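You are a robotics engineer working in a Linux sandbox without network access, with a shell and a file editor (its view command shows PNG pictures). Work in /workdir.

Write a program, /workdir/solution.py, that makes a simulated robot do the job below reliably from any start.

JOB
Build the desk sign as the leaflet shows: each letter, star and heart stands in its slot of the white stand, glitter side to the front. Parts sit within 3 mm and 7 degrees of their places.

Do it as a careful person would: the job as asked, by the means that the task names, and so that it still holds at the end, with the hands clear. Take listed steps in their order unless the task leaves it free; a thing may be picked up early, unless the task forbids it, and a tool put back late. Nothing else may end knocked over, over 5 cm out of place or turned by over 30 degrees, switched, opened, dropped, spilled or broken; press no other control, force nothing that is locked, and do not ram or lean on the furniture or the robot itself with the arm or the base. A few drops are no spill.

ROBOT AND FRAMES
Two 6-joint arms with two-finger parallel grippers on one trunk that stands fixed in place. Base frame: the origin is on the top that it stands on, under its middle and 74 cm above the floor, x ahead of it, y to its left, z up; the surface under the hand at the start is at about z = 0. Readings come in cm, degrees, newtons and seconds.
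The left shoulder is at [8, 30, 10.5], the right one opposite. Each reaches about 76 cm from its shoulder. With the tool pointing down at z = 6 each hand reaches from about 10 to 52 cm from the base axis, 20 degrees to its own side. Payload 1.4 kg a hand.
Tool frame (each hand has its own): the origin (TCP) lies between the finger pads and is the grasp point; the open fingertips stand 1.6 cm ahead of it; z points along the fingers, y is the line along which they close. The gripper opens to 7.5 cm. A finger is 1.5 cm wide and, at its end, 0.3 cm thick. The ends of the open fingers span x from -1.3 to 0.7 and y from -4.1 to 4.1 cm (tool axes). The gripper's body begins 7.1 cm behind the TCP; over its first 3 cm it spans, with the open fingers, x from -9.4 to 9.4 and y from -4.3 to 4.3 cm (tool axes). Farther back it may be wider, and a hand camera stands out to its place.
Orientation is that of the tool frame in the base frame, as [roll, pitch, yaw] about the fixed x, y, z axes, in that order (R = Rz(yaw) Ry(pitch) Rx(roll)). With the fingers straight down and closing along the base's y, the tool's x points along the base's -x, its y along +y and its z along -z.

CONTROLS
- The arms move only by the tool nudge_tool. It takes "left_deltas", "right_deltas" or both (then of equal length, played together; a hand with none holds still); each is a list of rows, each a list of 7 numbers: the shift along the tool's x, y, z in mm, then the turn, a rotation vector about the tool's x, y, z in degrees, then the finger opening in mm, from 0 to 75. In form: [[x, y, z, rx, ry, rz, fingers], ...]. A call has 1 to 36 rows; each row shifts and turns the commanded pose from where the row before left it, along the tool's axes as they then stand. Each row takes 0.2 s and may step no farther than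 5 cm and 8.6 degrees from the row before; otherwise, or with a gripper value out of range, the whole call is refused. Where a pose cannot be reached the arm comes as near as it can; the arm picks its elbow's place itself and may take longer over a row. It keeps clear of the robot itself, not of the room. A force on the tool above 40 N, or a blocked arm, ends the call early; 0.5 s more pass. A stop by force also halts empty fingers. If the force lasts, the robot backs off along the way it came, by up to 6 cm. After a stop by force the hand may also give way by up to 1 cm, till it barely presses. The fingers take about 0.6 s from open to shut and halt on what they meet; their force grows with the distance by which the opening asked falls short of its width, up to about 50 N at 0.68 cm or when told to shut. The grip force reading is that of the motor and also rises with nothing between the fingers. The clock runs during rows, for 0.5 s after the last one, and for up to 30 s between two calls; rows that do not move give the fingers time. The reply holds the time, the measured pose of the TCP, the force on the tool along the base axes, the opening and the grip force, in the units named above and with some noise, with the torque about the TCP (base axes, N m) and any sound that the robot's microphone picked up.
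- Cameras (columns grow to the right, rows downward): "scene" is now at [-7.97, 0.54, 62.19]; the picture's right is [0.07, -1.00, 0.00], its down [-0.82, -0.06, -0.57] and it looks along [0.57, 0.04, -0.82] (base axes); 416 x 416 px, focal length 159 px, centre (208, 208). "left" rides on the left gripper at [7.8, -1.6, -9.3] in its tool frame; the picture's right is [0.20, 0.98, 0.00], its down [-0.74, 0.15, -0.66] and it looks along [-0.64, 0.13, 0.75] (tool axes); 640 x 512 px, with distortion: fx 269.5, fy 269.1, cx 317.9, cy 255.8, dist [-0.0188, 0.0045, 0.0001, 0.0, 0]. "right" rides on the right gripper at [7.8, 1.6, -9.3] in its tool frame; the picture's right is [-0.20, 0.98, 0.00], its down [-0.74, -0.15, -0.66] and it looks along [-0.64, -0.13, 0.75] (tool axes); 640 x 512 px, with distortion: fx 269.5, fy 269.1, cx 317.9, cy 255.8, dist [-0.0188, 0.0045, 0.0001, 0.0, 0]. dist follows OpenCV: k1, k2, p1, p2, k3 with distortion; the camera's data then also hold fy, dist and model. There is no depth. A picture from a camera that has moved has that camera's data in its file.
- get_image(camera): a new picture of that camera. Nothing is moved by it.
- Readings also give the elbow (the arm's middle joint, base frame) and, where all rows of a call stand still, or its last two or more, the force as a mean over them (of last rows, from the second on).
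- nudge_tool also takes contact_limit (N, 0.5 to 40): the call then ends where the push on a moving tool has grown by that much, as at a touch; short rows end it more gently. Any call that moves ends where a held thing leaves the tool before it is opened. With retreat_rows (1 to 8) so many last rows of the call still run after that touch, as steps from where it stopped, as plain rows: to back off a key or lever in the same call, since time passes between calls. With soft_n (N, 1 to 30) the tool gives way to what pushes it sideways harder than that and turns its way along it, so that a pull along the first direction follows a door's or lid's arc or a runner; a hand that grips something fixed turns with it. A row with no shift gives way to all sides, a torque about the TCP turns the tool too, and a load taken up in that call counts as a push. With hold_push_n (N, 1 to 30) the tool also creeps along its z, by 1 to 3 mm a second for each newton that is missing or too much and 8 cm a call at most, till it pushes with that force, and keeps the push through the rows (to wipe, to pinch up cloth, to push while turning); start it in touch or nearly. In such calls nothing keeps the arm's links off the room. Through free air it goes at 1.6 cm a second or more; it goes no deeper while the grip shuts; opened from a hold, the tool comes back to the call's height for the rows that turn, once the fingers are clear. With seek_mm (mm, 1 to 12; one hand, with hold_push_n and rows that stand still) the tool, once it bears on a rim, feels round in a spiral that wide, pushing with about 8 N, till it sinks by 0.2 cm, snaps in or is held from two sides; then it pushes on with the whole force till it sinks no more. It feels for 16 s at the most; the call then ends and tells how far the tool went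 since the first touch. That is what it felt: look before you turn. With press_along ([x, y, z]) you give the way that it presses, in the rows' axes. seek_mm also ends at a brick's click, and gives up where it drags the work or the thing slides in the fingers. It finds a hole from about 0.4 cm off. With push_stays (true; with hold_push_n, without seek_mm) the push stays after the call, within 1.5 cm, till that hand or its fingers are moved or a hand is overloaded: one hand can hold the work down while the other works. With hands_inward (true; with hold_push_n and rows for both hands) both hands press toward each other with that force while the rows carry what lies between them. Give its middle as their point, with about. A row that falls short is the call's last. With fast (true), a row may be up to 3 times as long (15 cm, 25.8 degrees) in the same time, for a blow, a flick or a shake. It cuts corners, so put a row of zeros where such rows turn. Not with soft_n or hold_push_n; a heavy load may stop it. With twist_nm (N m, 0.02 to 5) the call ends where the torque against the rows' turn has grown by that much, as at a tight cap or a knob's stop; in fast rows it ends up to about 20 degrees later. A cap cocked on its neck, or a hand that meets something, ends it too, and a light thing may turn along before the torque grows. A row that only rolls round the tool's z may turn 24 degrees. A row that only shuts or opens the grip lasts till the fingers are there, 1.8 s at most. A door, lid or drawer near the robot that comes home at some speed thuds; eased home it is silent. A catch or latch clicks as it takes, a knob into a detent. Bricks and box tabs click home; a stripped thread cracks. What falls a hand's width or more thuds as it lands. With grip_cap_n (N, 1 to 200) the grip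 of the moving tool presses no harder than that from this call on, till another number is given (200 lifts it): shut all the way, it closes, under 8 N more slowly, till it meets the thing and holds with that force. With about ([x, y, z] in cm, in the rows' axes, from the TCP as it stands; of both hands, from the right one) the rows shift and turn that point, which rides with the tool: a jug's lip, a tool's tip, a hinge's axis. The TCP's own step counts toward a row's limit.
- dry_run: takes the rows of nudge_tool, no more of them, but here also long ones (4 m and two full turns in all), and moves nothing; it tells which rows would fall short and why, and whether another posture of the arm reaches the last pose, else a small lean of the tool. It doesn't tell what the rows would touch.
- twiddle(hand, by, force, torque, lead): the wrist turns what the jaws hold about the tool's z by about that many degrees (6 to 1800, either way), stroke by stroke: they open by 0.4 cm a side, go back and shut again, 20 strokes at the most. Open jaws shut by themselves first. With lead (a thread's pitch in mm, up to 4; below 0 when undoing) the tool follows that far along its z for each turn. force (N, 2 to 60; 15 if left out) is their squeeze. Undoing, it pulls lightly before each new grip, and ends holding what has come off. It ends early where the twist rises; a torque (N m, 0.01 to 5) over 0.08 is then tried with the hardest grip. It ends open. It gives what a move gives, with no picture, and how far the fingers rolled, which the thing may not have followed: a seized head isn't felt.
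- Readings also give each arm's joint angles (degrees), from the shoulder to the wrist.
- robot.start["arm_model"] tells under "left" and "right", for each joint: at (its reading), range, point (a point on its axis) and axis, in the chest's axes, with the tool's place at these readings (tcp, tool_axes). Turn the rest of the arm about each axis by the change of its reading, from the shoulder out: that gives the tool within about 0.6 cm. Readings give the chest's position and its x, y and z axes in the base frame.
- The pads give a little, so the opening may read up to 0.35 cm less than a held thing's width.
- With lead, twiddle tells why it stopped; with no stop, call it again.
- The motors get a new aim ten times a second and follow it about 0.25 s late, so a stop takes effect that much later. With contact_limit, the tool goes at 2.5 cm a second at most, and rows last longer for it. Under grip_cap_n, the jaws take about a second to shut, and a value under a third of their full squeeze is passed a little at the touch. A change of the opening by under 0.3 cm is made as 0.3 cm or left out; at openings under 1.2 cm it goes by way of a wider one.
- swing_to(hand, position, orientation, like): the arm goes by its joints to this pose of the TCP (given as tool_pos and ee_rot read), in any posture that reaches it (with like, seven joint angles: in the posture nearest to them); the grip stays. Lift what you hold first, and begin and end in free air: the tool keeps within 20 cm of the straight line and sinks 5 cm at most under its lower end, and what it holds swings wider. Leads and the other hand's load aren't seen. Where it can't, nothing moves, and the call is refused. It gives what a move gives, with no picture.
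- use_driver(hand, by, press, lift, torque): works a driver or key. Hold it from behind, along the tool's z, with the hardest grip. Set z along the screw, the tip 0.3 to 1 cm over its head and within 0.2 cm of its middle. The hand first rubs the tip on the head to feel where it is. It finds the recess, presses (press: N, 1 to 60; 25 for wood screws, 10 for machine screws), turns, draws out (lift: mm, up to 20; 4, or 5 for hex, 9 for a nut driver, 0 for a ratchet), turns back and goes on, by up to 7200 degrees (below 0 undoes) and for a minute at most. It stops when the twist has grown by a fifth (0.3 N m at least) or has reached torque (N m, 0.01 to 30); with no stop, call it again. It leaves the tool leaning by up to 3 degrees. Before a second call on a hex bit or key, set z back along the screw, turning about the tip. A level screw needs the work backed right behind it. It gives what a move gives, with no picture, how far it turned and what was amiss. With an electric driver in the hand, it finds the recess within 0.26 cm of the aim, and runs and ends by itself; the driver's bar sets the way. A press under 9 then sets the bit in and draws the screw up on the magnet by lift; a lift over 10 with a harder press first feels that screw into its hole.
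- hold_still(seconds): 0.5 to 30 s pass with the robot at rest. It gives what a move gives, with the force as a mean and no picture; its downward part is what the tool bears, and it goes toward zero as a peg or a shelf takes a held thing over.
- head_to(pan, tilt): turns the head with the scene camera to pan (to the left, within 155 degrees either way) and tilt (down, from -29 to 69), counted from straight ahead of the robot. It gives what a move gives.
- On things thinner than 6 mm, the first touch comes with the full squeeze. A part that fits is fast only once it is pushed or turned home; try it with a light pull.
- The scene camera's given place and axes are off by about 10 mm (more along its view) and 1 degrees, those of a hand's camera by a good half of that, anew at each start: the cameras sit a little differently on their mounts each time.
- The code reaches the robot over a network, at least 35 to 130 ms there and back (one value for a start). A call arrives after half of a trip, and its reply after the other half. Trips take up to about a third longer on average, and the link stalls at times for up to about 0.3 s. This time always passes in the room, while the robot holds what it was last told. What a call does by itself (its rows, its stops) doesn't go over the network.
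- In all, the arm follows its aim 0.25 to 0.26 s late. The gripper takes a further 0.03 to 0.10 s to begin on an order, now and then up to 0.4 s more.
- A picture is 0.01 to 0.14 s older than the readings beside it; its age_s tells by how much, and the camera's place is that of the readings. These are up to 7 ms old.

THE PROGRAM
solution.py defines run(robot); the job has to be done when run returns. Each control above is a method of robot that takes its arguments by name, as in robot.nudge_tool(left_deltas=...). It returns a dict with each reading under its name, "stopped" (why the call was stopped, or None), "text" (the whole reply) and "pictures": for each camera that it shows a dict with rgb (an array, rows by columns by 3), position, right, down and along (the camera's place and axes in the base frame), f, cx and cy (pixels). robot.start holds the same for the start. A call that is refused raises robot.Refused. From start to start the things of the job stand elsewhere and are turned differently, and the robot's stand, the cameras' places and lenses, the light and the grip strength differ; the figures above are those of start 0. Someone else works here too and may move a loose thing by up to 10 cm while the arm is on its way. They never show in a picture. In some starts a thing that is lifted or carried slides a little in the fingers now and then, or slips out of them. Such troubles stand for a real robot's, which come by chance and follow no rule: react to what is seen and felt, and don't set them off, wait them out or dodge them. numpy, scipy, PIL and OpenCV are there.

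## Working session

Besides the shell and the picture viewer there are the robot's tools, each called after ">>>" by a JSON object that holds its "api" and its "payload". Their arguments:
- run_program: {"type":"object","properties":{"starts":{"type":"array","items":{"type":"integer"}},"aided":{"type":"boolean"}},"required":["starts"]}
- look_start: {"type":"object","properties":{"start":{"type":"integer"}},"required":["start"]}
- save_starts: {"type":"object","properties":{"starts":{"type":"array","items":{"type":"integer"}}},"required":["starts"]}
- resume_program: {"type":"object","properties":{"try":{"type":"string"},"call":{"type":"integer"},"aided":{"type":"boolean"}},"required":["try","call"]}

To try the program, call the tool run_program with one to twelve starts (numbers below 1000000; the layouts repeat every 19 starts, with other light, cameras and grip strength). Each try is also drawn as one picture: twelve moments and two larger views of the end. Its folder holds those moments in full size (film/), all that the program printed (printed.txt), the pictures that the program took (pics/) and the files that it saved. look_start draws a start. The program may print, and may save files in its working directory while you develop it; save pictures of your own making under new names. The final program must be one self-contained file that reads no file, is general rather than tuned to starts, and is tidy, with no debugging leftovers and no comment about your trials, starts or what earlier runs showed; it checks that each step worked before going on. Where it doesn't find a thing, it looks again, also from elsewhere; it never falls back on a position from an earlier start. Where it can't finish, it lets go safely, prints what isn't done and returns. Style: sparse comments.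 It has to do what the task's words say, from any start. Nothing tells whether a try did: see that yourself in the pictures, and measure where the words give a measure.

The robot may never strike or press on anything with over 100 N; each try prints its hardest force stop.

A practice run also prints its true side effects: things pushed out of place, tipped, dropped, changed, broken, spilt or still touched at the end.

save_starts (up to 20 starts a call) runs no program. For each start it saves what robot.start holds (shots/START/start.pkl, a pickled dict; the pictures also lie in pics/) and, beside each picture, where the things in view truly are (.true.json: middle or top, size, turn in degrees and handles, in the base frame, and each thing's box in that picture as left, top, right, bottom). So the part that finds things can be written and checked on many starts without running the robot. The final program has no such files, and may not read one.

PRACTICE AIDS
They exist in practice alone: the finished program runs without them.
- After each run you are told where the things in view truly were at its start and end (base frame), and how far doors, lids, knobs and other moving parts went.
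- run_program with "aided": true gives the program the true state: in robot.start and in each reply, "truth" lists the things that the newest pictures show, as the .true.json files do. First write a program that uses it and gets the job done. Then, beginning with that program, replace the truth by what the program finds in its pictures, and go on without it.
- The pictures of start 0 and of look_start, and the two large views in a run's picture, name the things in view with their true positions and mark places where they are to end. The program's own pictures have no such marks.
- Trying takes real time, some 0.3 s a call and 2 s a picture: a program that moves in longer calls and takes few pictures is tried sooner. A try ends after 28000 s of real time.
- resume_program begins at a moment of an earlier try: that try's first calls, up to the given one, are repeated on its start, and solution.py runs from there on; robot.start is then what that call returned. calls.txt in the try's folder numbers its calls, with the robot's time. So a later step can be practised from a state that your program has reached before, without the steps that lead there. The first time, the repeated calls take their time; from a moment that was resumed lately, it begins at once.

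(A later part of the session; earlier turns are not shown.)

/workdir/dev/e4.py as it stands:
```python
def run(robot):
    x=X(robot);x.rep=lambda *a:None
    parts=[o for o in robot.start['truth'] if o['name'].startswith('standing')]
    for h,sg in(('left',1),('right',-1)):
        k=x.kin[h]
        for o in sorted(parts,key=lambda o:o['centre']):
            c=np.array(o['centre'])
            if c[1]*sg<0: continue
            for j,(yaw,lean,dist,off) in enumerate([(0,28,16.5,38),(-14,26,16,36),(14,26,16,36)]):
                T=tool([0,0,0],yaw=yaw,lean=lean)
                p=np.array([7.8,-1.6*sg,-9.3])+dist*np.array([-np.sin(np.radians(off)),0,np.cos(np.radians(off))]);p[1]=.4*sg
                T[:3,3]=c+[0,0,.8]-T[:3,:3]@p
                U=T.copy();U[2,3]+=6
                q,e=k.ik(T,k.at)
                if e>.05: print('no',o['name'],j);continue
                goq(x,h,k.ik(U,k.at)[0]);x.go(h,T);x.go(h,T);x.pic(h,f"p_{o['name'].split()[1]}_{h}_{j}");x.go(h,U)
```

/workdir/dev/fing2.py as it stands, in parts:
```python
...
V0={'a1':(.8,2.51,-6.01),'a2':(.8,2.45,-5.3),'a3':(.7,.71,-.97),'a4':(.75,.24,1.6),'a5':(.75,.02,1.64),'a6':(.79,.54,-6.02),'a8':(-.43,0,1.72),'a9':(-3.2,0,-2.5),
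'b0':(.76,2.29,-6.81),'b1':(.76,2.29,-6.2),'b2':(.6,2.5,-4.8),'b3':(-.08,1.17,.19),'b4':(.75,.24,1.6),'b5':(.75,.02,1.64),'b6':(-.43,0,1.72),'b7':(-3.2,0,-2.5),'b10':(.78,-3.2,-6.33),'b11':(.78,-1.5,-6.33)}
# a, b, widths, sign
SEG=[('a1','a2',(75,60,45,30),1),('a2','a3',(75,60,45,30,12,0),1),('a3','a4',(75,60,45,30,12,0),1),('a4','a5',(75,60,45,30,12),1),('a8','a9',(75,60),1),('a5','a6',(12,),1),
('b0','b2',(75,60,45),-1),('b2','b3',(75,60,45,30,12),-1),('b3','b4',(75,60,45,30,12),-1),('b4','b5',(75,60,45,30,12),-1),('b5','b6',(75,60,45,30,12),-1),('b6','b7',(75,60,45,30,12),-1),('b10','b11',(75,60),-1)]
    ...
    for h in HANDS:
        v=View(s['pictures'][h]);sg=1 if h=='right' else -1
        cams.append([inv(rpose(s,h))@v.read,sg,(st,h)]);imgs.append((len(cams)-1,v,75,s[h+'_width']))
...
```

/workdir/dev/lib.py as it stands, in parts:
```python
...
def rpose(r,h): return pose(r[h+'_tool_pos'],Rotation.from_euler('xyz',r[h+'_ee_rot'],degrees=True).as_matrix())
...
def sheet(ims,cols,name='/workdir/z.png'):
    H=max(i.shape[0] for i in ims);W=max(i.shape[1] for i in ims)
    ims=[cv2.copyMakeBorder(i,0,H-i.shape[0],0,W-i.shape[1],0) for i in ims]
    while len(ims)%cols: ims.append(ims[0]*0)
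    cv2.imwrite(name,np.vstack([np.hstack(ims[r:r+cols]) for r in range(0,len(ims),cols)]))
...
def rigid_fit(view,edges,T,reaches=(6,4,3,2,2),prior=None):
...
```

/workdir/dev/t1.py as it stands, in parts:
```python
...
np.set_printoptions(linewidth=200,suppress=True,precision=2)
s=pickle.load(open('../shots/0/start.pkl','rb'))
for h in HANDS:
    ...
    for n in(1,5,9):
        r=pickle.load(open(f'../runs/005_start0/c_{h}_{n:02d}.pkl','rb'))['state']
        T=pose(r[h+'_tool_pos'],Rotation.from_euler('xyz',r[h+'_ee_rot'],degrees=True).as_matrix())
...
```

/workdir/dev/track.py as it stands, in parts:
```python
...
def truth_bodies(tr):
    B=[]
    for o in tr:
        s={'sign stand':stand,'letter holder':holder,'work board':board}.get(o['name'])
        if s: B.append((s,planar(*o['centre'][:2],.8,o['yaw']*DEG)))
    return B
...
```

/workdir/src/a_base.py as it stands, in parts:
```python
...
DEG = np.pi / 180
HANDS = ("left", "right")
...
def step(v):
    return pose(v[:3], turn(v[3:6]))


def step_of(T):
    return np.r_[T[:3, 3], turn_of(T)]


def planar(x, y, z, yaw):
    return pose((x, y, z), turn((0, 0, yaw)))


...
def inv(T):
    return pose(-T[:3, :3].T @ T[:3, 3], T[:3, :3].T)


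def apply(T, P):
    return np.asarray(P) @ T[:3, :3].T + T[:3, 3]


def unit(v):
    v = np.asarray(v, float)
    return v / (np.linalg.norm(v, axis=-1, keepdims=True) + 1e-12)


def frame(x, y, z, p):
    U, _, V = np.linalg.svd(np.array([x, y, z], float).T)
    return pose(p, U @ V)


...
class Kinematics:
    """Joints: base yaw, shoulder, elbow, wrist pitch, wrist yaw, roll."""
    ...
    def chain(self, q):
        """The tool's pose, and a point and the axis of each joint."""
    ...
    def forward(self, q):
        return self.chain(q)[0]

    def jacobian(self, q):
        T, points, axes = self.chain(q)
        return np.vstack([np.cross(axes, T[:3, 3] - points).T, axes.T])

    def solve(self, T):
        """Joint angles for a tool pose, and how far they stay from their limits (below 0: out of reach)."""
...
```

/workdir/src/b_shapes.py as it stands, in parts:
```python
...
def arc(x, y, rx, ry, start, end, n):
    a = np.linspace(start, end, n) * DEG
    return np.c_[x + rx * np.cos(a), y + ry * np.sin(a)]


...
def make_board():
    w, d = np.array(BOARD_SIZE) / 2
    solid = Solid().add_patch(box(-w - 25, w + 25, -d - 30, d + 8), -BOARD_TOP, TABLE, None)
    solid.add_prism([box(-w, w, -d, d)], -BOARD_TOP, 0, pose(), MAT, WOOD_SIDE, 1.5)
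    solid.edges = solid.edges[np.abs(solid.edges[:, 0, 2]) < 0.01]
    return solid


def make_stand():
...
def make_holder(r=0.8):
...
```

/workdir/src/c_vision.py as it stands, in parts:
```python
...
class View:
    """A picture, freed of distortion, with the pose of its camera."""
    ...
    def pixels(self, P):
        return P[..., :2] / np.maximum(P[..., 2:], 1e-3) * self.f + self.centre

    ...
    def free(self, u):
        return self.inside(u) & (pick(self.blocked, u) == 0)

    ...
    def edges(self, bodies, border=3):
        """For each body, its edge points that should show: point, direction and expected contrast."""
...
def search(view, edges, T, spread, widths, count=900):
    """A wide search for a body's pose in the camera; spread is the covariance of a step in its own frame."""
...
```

View /workdir/z.png

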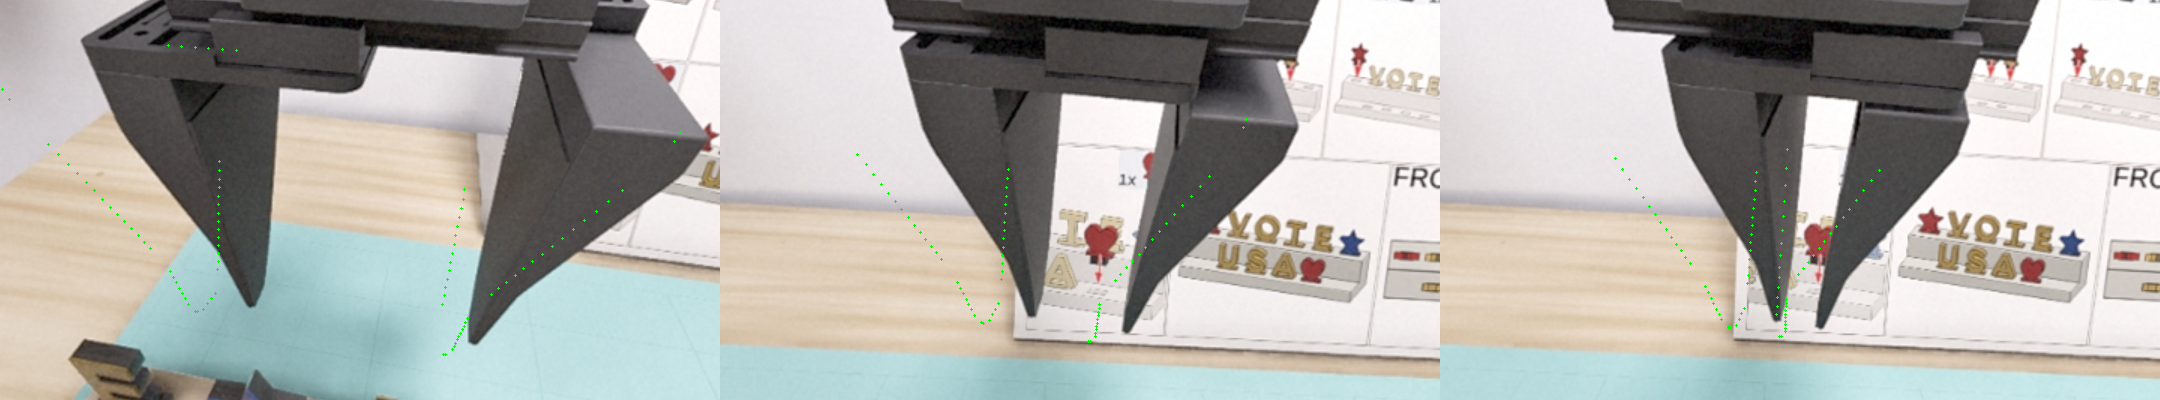

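```bash
cd /workdir/dev; python3 fing2.py -1
```

```text
5 [0.25 1.09 2.03] 6417
3 [0.08 0.34 0.75] 6408
2 [0.07 0.33 0.52] 6407
2 [0.07 0.32 0.5 ] 6399
a1 [ 0.73  2.55 -6.  ]
a2 [ 0.78  2.51 -5.21]
a3 [ 0.75  0.77 -0.99]
a4 [0.74 0.27 1.79]
a5 [ 0.73 -0.06  1.63]
a6 [ 0.9   0.4  -6.03]
a8 [-0.56 -0.02  1.67]
a9 [-3.68  0.13 -2.08]
b0 [ 0.64  2.45 -6.79]
b1 [ 0.76  2.29 -6.2 ]
b2 [ 0.78  2.29 -4.69]
b3 [ 0.78  0.73 -0.98]
b4 [0.74 0.27 1.79]
b5 [ 0.74 -0.05  1.63]
b6 [-0.55 -0.01  1.67]
b7 [-3.68  0.11 -2.08]
b10 [ 0.72 -3.2  -6.56]
b11 [ 0.69 -1.5  -6.55]
mean [-0.07 -0.15 -0.01  0.01  0.03 -0.07] std [0.35 0.33 0.63 0.29 0.26 0.37]
(0, 'left') [ 0.75 -0.46 -0.96  0.16 -0.28  0.08]
(0, 'right') [ 0.18 -0.06  0.01  0.13  0.21  0.26]
(10, 'left') [-0.12 -0.37  0.29 -0.01  0.43  0.26]
(10, 'right') [ 0.32 -0.47 -1.08  0.05 -0.34 -0.09]
(14, 'left') [-0.48  0.68 -0.11 -0.31  0.45 -0.46]
(14, 'right') [-0.3   0.19 -0.48  0.15 -0.38 -0.2 ]
```

View /workdir/z.png

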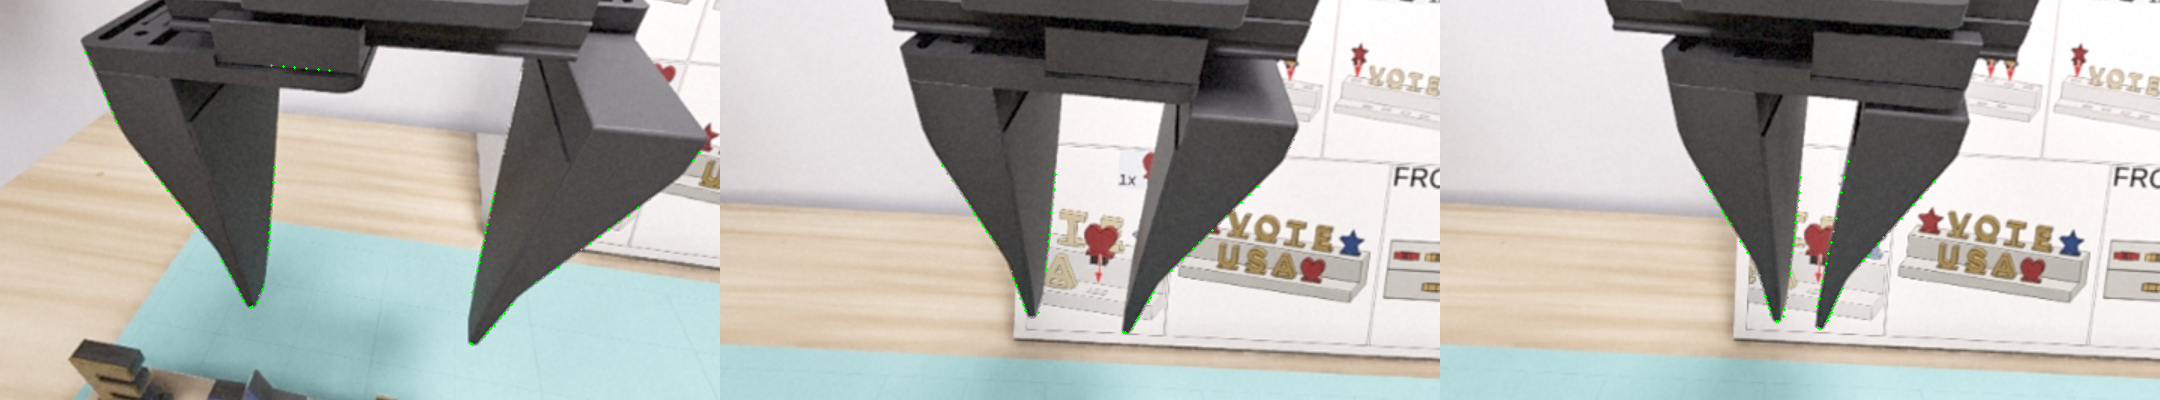

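```bash
cd /workdir/dev; sed -i "s/'b10':(.78,-3.2,-6.33),'b11':(.78,-1.5,-6.33)/'b10':(.78,-3.0,-6.12),'b11':(.78,-1.5,-6.12)/; s/'b3':(-.08,1.17,.19)/'b3':(.75,.73,-.98)/; s/('a5','a6',(12,),1),//" fing2.py; python3 fing2.py -1 | tail -27 | tr '\n' ';'
cat >> ../src/b_shapes.py <<'E'


class Gripper:
    """The shape of a hand in its tool frame. The two hands are mirror images."""

    TIP = [(0.74, 0.27, 1.79), (0.74, -0.05, 1.63), (-0.55, -0.01, 1.67), (-3.68, 0.12, -2.08)]
    NEAR = [(0.73, 2.55, -6.0), (0.78, 2.51, -5.21), (0.75, 0.77, -0.99)]
    FAR = [(0.64, 2.45, -6.79), (0.78, 2.29, -4.69), (0.78, 0.73, -0.98)]
    PLATE = [(0.75, -3.0, -6.1), (0.75, -1.5, -6.1)]

    def __init__(self, hand):
        self.side = 1 if hand == "right" else -1

    def finger(self, points, width, sign):
        return (np.array(points, float) + (0, width / 2, 0)) * (1, sign * self.side, 1)

    def outline(self, width):
        """Edges of the wide-open fingers as the hand's own camera sees them."""
        P, D = [], []
        for sign, line in ((1, self.NEAR + self.TIP[:2]), (1, self.TIP[2:]), (-1, self.FAR + self.TIP), (-1, self.PLATE)):
            line = self.finger(line, width, sign)
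            for a, b in zip(line, line[1:]):
                n = int(np.clip(np.linalg.norm(b - a) / 0.25, 2, 14))
                for t in np.linspace(0.15, 0.85, n) if n > 2 else (0.4, 0.6):
                    P.append(a + t * (b - a))
                    D.append(unit(b - a) * sign * self.side)
        return np.array(P), np.array(D), np.tile([1.0, 0, 0], (len(P), 1))

    def pieces(self, width):
        """Convex pieces that hold the whole hand."""
        def slab(*levels):
            return [(x, y, z) for z, back, thick in levels for x in (0.8, back) for y in (0, thick)]
        finger = [slab((1.7, -0.55, 0.3), (-1, -2.7, 0.8)), slab((-1, -2.7, 0.8), (-4.7, -6, 2.45)),
                  slab((-4.7, -6, 2.45), (-6.2, -9.4, 2.6), (-7.3, -9.4, 2.6))]
        plate = [(x, y, z) for x in (0.8, -2) for y in (0, -3.7) for z in (-6.1, -7.4)]
        body = [(x, y, z) for x in (0.7, -9.4) for y in (-4.3, 4.3) for z in (-7, -10)]
        motor = [(x - 4.4, y, z) for x, y in arc(0, 0, 3.2, 3.2, 0, 315, 8) for z in (-10, -20)]
        return ([self.finger(p, width, s) for p in finger for s in (1, -1)]
                + [self.finger(plate, width, -1), np.array(body), np.array(motor)])
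E
cat >> ../src/c_vision.py <<'E'


def block(view, pieces, margin):
    """Marks the pixels that convex pieces, given in the camera's frame, may cover."""
    mask = np.zeros_like(view.blocked)
    for P in pieces:
        front, back = P[P[:, 2] > 0.5], P[P[:, 2] <= 0.5]
        cuts = [a + (b - a) * (a[2] - 0.5) / (a[2] - b[2]) for a in front for b in back]
        if len(front):
            u = view.pixels(np.vstack([front, *cuts]))
            cv2.fillConvexPoly(mask, cv2.convexHull(np.round(u).astype(np.int32)), 1)
    view.blocked |= cv2.dilate(mask, cv2.getStructuringElement(cv2.MORPH_ELLIPSE, (2 * margin + 1,) * 2))
E
cat > rect.py <<'E'
from track import *
import json
tr=json.load(open(f'../shots/0/pics/000_scene.true.json'))['things'];B=truth_bodies(tr)
MOUNT={'left':[.75,-.46,-.96,.16*DEG,-.28*DEG,.08*DEG],'right':[.18,-.06,.01,.13*DEG,.21*DEG,.26*DEG]}
OFF={'left':[-1.63,-.45,-.67,-3.26,-.28,1.04],'right':[-2.26,.08,-2.25,3.1,-2.47,-.98]}
s0=pickle.load(open('../shots/0/start.pkl','rb'));out=[]
for f in sorted(glob.glob('../runs/006_start0/p_*.pkl')):
    _,name,h,j=os.path.basename(f)[:-4].split('_');d=pickle.load(open(f,'rb'));v=View(d['pic'])
    M0=inv(rpose(s0,h))@View(s0['pictures'][h]).read;M=M0@step(np.array(MOUNT[h]));k=Kinematics(s0,h)
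    C=k.forward(k.solve(v.read@inv(M0))[0]+np.array(OFF[h])*DEG)@M
    block(v,[apply(inv(M),p) for p in Gripper(h).pieces(7.5)],3);fm=v.blocked.copy()
    parts=[o for o in tr if o['name'].startswith('standing')]
    block(v,[apply(inv(C),np.array(o['centre'])+np.array(list(itertools.product((-.6,.6),(-2.2,2.2),(-1.6,2.9))))) for o in parts],5)
    def alledges(C):
        E=v.edges([(s,inv(C)@T) for s,T in B])
        return [np.vstack(x) for x in zip(*[(apply(T,e[0]),e[1]@T[:3,:3].T,e[2]) for (s,T),e in zip(B,E)])]
    T,H,r,w=rigid_fit(v,alledges(C),inv(C),(10,6,4));T,H,r,w=rigid_fit(v,alledges(inv(T)),T,(3,2,2))
    o=[o for o in parts if o['name'].split()[1]==name and o['centre'][1]*(1 if h=='left' else -1)>0][0]
    v.blocked=fm;out.append((name,h,int(j),v,inv(T),o))
    if j=='0': print(name,step_of(T@C)*[1,1,1,57,57,57],np.median(np.abs(r[w>0])).round(2),end='; ')
pickle.dump(out,open('rect.pkl','wb'))
ims=[]
for name,h,j,v,C,o in out:
    if j: continue
    S=72;X,Z=np.meshgrid((np.arange(360)-180)/S,5.95-np.arange(350)/S)
    P=np.stack([np.full_like(X,o['centre'][0]-.6),o['centre'][1]-X,1.3+Z],-1)
    u=v.pixels(apply(inv(C),P)).astype(np.float32);im=cv2.remap(v.rgb,u[...,0],u[...,1],cv2.INTER_CUBIC)
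    im=(255*(np.clip(im,0,255)/255)**.5).astype(np.uint8)[...,::-1].copy()
    for x in range(-2,3):
        for z in range(2,6): cv2.drawMarker(im,(180+x*S,int((5.95-z)*S)),(0,0,255),0,7)
    ims.append(im)
sheet(ims,5)
E
python3 rect.py
```

```text
2 [0.06 0.32 0.57] 6322;2 [0.06 0.32 0.55] 6323;a1 [ 0.76  2.55 -6.01];a2 [ 0.82  2.51 -5.32];a3 [ 0.78  0.76 -1.09];a4 [0.78 0.27 1.68];a5 [0.71 0.01 1.65];a6 [ 0.79  0.54 -6.02];a8 [-0.49 -0.02  1.55];a9 [-3.61  0.13 -2.14];b0 [ 0.69  2.44 -6.79];b1 [ 0.76  2.29 -6.2 ];b2 [ 0.82  2.3  -4.79];b3 [ 0.82  0.73 -1.11];b4 [0.78 0.27 1.67];b5 [0.71 0.01 1.65];b6 [-0.49 -0.01  1.55];b7 [-3.62  0.11 -2.13];b10 [ 0.8  -3.01 -6.27];b11 [ 0.91 -1.52 -6.31];mean [-0.07 -0.11 -0.1   0.02  0.04 -0.08] std [0.35 0.33 0.6  0.29 0.26 0.41];(0, 'left') [ 0.76 -0.41 -1.07  0.17 -0.28  0.09];(0, 'right') [ 0.17 -0.02 -0.1   0.15  0.22  0.25];(10, 'left') [-0.12 -0.33  0.2  -0.02  0.44  0.24];(10, 'right') [ 0.31 -0.42 -1.2   0.09 -0.33 -0.09];(14, 'left') [-0.47  0.73 -0.23 -0.28  0.45 -0.45];(14, 'right') [-0.3   0.22 -0.59  0.13 -0.4  -0.18];a [-0.67 -0.67  0.25 -1.91  0.71 -0.58] 0.55; e [ 0.61 -1.56 -0.72 -3.99 -3.93  0.59] 0.11; Traceback (most recent call last):
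  File "/workdir/dev/rect.py", line 17, in <module>
    T,H,r,w=rigid_fit(v,alledges(C),inv(C),(10,6,4));T,H,r,w=rigid_fit(v,alledges(inv(T)),T,(3,2,2))
                                                             ~~~~~~~~~^^^^^^^^^^^^^^^^^^^^^^^^^^^^^^
  File "/workdir/dev/lib.py", line 24, in rigid_fit
    u,n,w=view.match(apply(T,P),D@T[:3,:3].T,c,reach)
          ~~~~~~~~~~^^^^^^^^^^^^^^^^^^^^^^^^^^^^^^^^^
  File "/workdir/src/c_vision.py", line 96, in match
    tones = sum(sample(self.tones, line + k * along) for k in (-1, 0, 1)) / 3
            ~~~^^^^^^^^^^^^^^^^^^^^^^^^^^^^^^^^^^^^^^^^^^^^^^^^^^^^^^^^^^
  File "/workdir/src/c_vision.py", line 96, in <genexpr>
    tones = sum(sample(self.tones, line + k * along) for k in (-1, 0, 1)) / 3
                ~~~~~~^^^^^^^^^^^^^^^^^^^^^^^^^^^^^^
  File "/workdir/src/c_vision.py", line 143, in sample
    return cv2.remap(image, u[..., 0], u[..., 1], cv2.INTER_LINEAR, borderMode=cv2.BORDER_REPLICATE)
           ~~~~~~~~~^^^^^^^^^^^^^^^^^^^^^^^^^^^^^^^^^^^^^^^^^^^^^^^^^^^^^^^^^^^^^^^^^^^^^^^^^^^^^^^^
cv2.error: OpenCV(4.12.0) /io/opencv/modules/imgproc/src/imgwarp.cpp:1703: error: (-215:Assertion failed) !_map1.empty() in function 'remap'
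```

View /workdir/z.png

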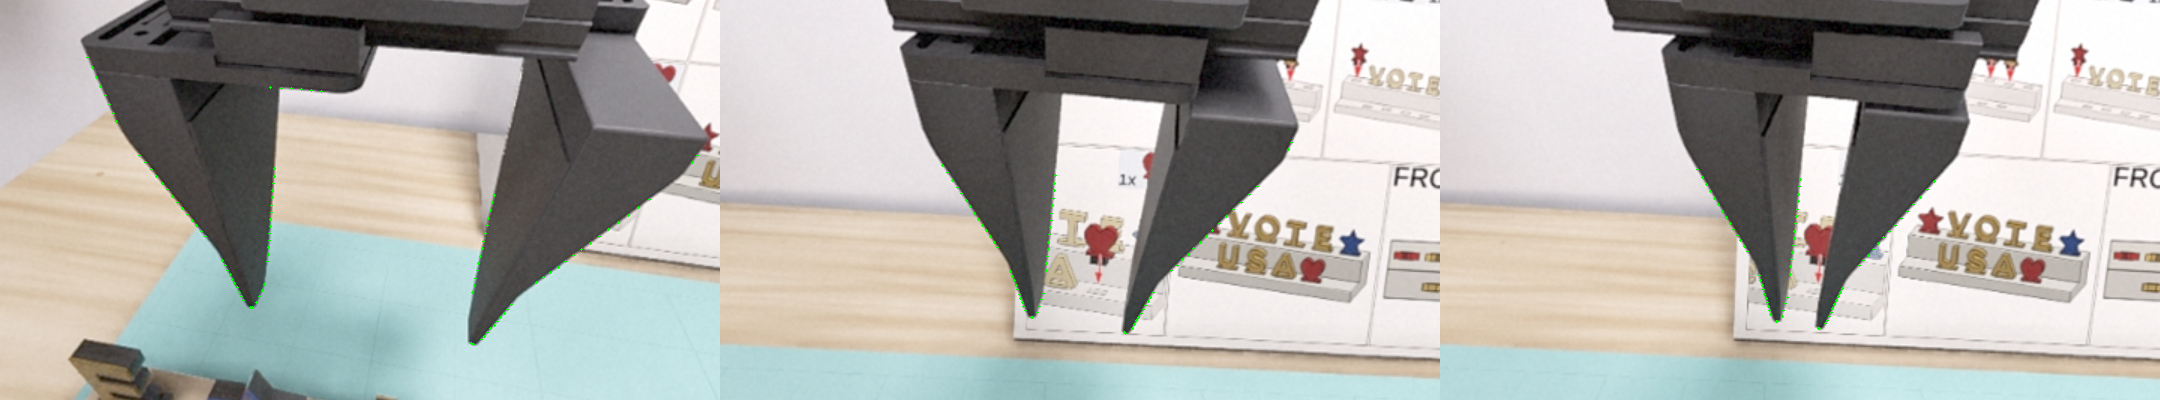

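```bash
cd /workdir/src; python3 - <<'E'
s=open('b_shapes.py').read()
a=s.index('    TIP = ');b=s.index('    def __init__(self, hand)')
s=s[:a]+'''    TIP = [(0.78, 0.27, 1.68), (0.71, 0.01, 1.65), (-0.49, -0.02, 1.55), (-3.62, 0.12, -2.13)]
    NEAR = [(0.76, 2.55, -6.01), (0.82, 2.51, -5.32), (0.78, 0.76, -1.09)]
    FAR = [(0.69, 2.44, -6.79), (0.82, 2.3, -4.79), (0.82, 0.73, -1.11)]
    PLATE = [(0.8, -3.01, -6.27), (0.89, -1.8, -6.3)]

'''+s[b:]
open('b_shapes.py','w').write(s)
s=open('a_base.py').read()
s=s.replace('''def apply(T, P):''','''def adjoint(T):
    A = np.zeros((6, 6))
    A[:3, :3] = A[3:, 3:] = T[:3, :3]
    A[:3, 3:] = np.cross(T[:3, 3], T[:3, :3].T).T
    return A


def apply(T, P):''')
s=s.replace('''    def jacobian(self, q):
        T, points, axes = self.chain(q)
        return np.vstack([np.cross(axes, T[:3, 3] - points).T, axes.T])

''','')
open('a_base.py','w').write(s)
E
cat > d_filter.py <<'E'


# ---------------------------------------------------------------- what is where

def spread(shift, angle):
    """Standard deviations of a pose, from cm and degrees, each one number or three."""
    return np.r_[np.ones(3) * shift, np.ones(3) * angle * DEG]


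class Link:
    """An uncertain pose on a parent link (None: the base frame), perhaps with a solid."""

    def __init__(self, model, parent, T, sigma, solid=None):
        self.model, self.parent, self.T, self.solid = model, parent, T, solid
        self.index = model.add(self, sigma)

    def pose(self):
        return self.T if self.parent is None else self.parent.pose() @ self.T

    def moved(self, T, v):
        return T @ step(v)

    def own_twists(self):
        return adjoint(self.pose())

    def twists(self):
        """The twist in the base frame that each of the model's unknowns gives this link."""
        J = np.zeros((6, len(self.model.cov))) if self.parent is None else self.parent.twists()
        J[:, self.index] += self.own_twists()
        return J

    def doubt(self, sigma):
        self.model.cov[self.index, self.index] += np.diag(sigma ** 2)

    def place(self, parent, T, sigma):
        self.parent, self.T = parent, T
        self.model.cov[self.index] = self.model.cov[:, self.index] = 0
        self.doubt(sigma)


class Joints(Link):
    """An arm whose true joint angles differ by T from those that its parent link gives."""

    def __init__(self, model, kinematics, parent, sigma):
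        super().__init__(model, parent, np.zeros(6), sigma * DEG)
        self.kinematics, self.sigma, self.read = kinematics, sigma * DEG, np.zeros(6)

    def offsets(self):
        return self.T + (0 if self.parent is None else self.parent.T)

    def pose(self):
        return self.kinematics.forward(self.read + self.offsets())

    def moved(self, T, v):
        return T + v

    def own_twists(self):
        _, points, axes = self.kinematics.chain(self.read + self.offsets())
        return np.vstack([np.cross(points, axes).T, axes.T])

    def fade(self, keep):
        self.T = self.T * keep
        self.model.cov[self.index] *= keep[:, None]
        self.model.cov[:, self.index] *= keep
        self.doubt(self.sigma * np.sqrt(1 - keep ** 2))


class Model:
    """A Kalman filter over all links, fed with the edges of their solids in pictures."""

    PIXEL = 0.6
    FLOOR = spread(0.015, 0.08)

    def __init__(self):
        self.links, self.cov = [], np.zeros((0, 0))

    def add(self, link, sigma):
        self.links.append(link)
        self.cov = np.pad(self.cov, (0, 6))
        self.cov[-6:, -6:] = np.diag(sigma ** 2)
        return slice(len(self.cov) - 6, len(self.cov))

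    def save(self):
        return [link.T for link in self.links], self.cov.copy()

    def restore(self, saved, change=None):
        for link, T in zip(self.links, saved[0]):
            link.T = T if change is None else link.moved(T, change[link.index])
        self.cov = saved[1].copy()

    def between(self, camera, body):
        """A body's pose in the camera, and its steps in its own frame for each unknown."""
        T = body.pose()
        return inv(camera.pose()) @ T, adjoint(inv(T)) @ (body.twists() - camera.twists())

    def uncertainty(self, camera, body):
        J = self.between(camera, body)[1]
        return J @ self.cov @ J.T

    def blur(self, view, camera, body, P):
        """By how many pixels the body's points may lie off their expected places."""
        T, J = self.between(camera, body)
        rows = np.vstack([slopes(view, T, P, np.tile(n, (len(P), 1))) for n in np.eye(2)]) @ J
        return np.sqrt(np.mean(np.sum(rows @ self.cov * rows, 1)))

    def solve(self, prior, change, terms):
        """One Gauss-Newton step; each term is a body's Jacobian, information and pull."""
        A, b = np.zeros_like(prior[1]), np.zeros(len(change))
        for J, H, g in terms:
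            ease = np.linalg.inv(np.eye(6) + H * self.FLOOR ** 2)
            A += J.T @ ease @ H @ J
            b += J.T @ ease @ g
        cov = np.linalg.solve(np.eye(len(b)) + prior[1] @ A, prior[1])
        change = cov @ (b + A @ change)
        self.restore(prior, change)
        return change, (cov + cov.T) / 2

    def fit(self, view, camera, find_edges, guess=None, reaches=(5, 3, 2)):
        """Takes in a picture. Gives for each body how many edge points were due and what share was found."""
        prior = self.save()
        change, cov = np.zeros(len(self.cov)), self.cov
        if guess:
            for _ in range(3):
                terms = []
                for body, wanted in guess.items():
                    T, J = self.between(camera, body)
                    H = np.diag(spread(0.05, 0.15) ** -2)
                    terms.append((J, H, H @ step_of(inv(T) @ wanted)))
                change, _ = self.solve(prior, change, terms)
        for reach in reaches:
            edges = {body: e for body, e in find_edges().items() if len(e[0])}
            matches = self.match(view, camera, edges, reach)
            for _ in range(3):
                terms = []
                for body, (u, n, clear) in matches.items():
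                    T, J = self.between(camera, body)
                    miss = np.sum((u - view.pixels(apply(T, edges[body][0]))) * n, 1)
                    rows = slopes(view, T, edges[body][0], n)
                    weight = clear / (1 + (miss / (0.4 * reach)) ** 2) ** 2 / self.PIXEL ** 2
                    terms.append((J, rows.T @ (rows * weight[:, None]), rows.T @ (weight * miss)))
                change, cov = self.solve(prior, change, terms)
        self.cov = cov
        view.T = camera.pose()
        return self.support(view, camera, edges)

    def match(self, view, camera, edges, reach):
        found = {}
        for body, (P, D, contrast) in edges.items():
            T = inv(camera.pose()) @ body.pose()
            found[body] = view.match(apply(T, P), D @ T[:3, :3].T, contrast, reach)
        return found

    def support(self, view, camera, edges):
        shares = {}
        for body, (u, n, clear) in self.match(view, camera, edges, 2).items():
            due = view.pixels(apply(inv(camera.pose()) @ body.pose(), edges[body][0]))
            weight = view.free(due) * np.minimum(np.linalg.norm(edges[body][2], axis=1), 1)
            hit = (np.abs(np.sum((u - due) * n, 1)) < 1.2) & (clear > 0.2)
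            shares[body] = (weight.sum(), weight @ hit / max(weight.sum(), 1e-6))
        return shares


def slopes(view, T, P, n):
    """How far a body's points move along image directions n for each step of its pose."""
    Q = apply(T, P)
    g = np.c_[n, -np.sum(n * Q[:, :2], 1) / Q[:, 2]] * view.f / Q[:, 2:] @ T[:3, :3]
    return np.c_[g, np.cross(P, g)]
E
cat > ../dev/rect.py <<'E'
from lib import *
import json
tr=json.load(open(f'../shots/0/pics/000_scene.true.json'))['things']
s0=pickle.load(open('../shots/0/start.pkl','rb'));out=[]
m=Model();board,stand,holder=make_board(),make_stand(),make_holder();B=[]
for o in tr:
    s={'sign stand':stand,'letter holder':holder,'work board':board}.get(o['name'])
    if s: B.append(Link(m,None,planar(*o['centre'][:2],.8,o['yaw']*DEG),spread(np.array([.03,.03,.02]),.02),s))
class A: pass
arms={}
for h in HANDS:
    a=arms[h]=A();a.k=Kinematics(s0,h);v=View(s0['pictures'][h]);a.M0=inv(rpose(s0,h))@v.read;a.g=Gripper(h)
    a.j0=Joints(m,a.k,None,np.array([2,.6,1.5,2.5,2.5,2.5]));a.j=Joints(m,a.k,a.j0,np.array([.17,.1,.17,.2,.25,.25]))
    a.tool=Link(m,a.j,pose(),spread(.15,.3));a.cam=Link(m,a.tool,a.M0,spread(.6,.5));a.j0.read=a.j.read=a.k.solve(rpose(s0,h))[0]
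    e=a.g.outline(7.5);T=search(v,e,inv(a.M0),m.uncertainty(a.cam,a.tool),(14,10,7,5,3,2))
    print(m.fit(v,a.cam,lambda:{a.tool:e},{a.tool:T}).values(),step_of(inv(a.M0)@a.cam.T)*[1,1,1,57,57,57])
parts=[o for o in tr if o['name'].startswith('standing')]
def do(f,h,w):
    a=arms[h];d=pickle.load(open(f,'rb'));v=View(d['pic']);a.j0.read=a.j.read=a.k.solve(v.read@inv(a.M0))[0];a.j.fade(np.zeros(6))
    block(v,[apply(inv(a.cam.T),p) for p in a.g.pieces(w)],3);fm=v.blocked.copy()
    block(v,[apply(inv(a.cam.pose()),np.array(o['centre'])+np.array(list(itertools.product((-.6,.6),(-2.2,2.2),(-1.6,2.9))))) for o in parts],4)
    fe=lambda:dict(zip(B,v.edges([(b.solid,inv(a.cam.pose())@b.pose()) for b in B])))
    guess=None;S=B[0];bl=m.blur(v,a.cam,S,S.solid.edges[:,0]) if w<2 else 0
    if bl>4:
        E=fe();E=[np.vstack(x) for x in zip(*[(apply(inv(S.T)@b.T,e[0]),e[1]@(inv(S.T)@b.T)[:3,:3].T,e[2]) for b,e in E.items()])]
        guess={S:search(v,E,inv(a.cam.pose())@S.T,m.uncertainty(a.cam,S),(14,10,7,5,3))}
    r=m.fit(v,a.cam,fe,guess);v.blocked=fm
    print(os.path.basename(f)[2:-4],round(bl),' '.join('%d:%.2f'%x for x in r.values()),end=' | ') if w>2 and f[-5]=='0' else 0
    return v
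for h in HANDS:
    for n in range(8): do(f'../runs/005_start0/c_{h}_{n:02d}.pkl',h,1.2)
for f in sorted(glob.glob('../runs/006_start0/p_*.pkl')):
    _,name,h,j=os.path.basename(f)[:-4].split('_');v=do(f,h,7.5)
    o=[o for o in parts if o['name'].split()[1]==name and o['centre'][1]*(1 if h=='left' else -1)>0][0]
    out.append((name,h,int(j),v,v.T,o))
pickle.dump(out,open('rect.pkl','wb'))
ims=[]
for name,h,j,v,C,o in out:
    if j: continue
    S=72;X,Z=np.meshgrid((np.arange(360)-180)/S,5.95-np.arange(350)/S)
    P=np.stack([np.full_like(X,o['centre'][0]-.6),o['centre'][1]-X,1.3+Z],-1)
    u=v.pixels(apply(inv(C),P)).astype(np.float32);im=cv2.remap(v.rgb,u[...,0],u[...,1],cv2.INTER_CUBIC)
    im=(255*(np.clip(im,0,255)/255)**.5).astype(np.uint8)[...,::-1].copy()
    for x in range(-2,3):
        for z in range(2,6): cv2.drawMarker(im,(180+x*S,int((5.95-z)*S)),(0,0,255),0,7)
    ims.append(im)
sheet(ims,5)
E
cd ../dev; time python3 rect.py
```

```text
dict_values([(np.float64(100.0), np.float64(0.95))]) [ 0.77 -0.42 -1.06  0.15 -0.29  0.05]
dict_values([(np.float64(100.0), np.float64(0.98))]) [ 0.16 -0.02 -0.1   0.11  0.25  0.28]
a_left_0 0 33:0.01 71:0.56 22:0.00 | e_left_0 0 21:0.21 23:0.61 | heart_right_0 0 36:0.05 19:0.00 | o_right_0 0 37:0.18 70:0.61 23:0.08 | s_right_0 0 45:0.85 44:0.60 19:1.00 | star_left_0 0 10:0.88 45:0.14 14:0.95 | star_right_0 0 82:0.78 54:0.89 19:0.10 | t_left_0 0 79:0.03 61:0.23 17:0.67 | u_left_0 0 53:0.50 28:0.12 15:0.87 | v_right_0 0 12:0.66 51:0.48 19:1.00 | 
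real	0m8.519s
user	0m9.610s
sys	0m0.776s
```

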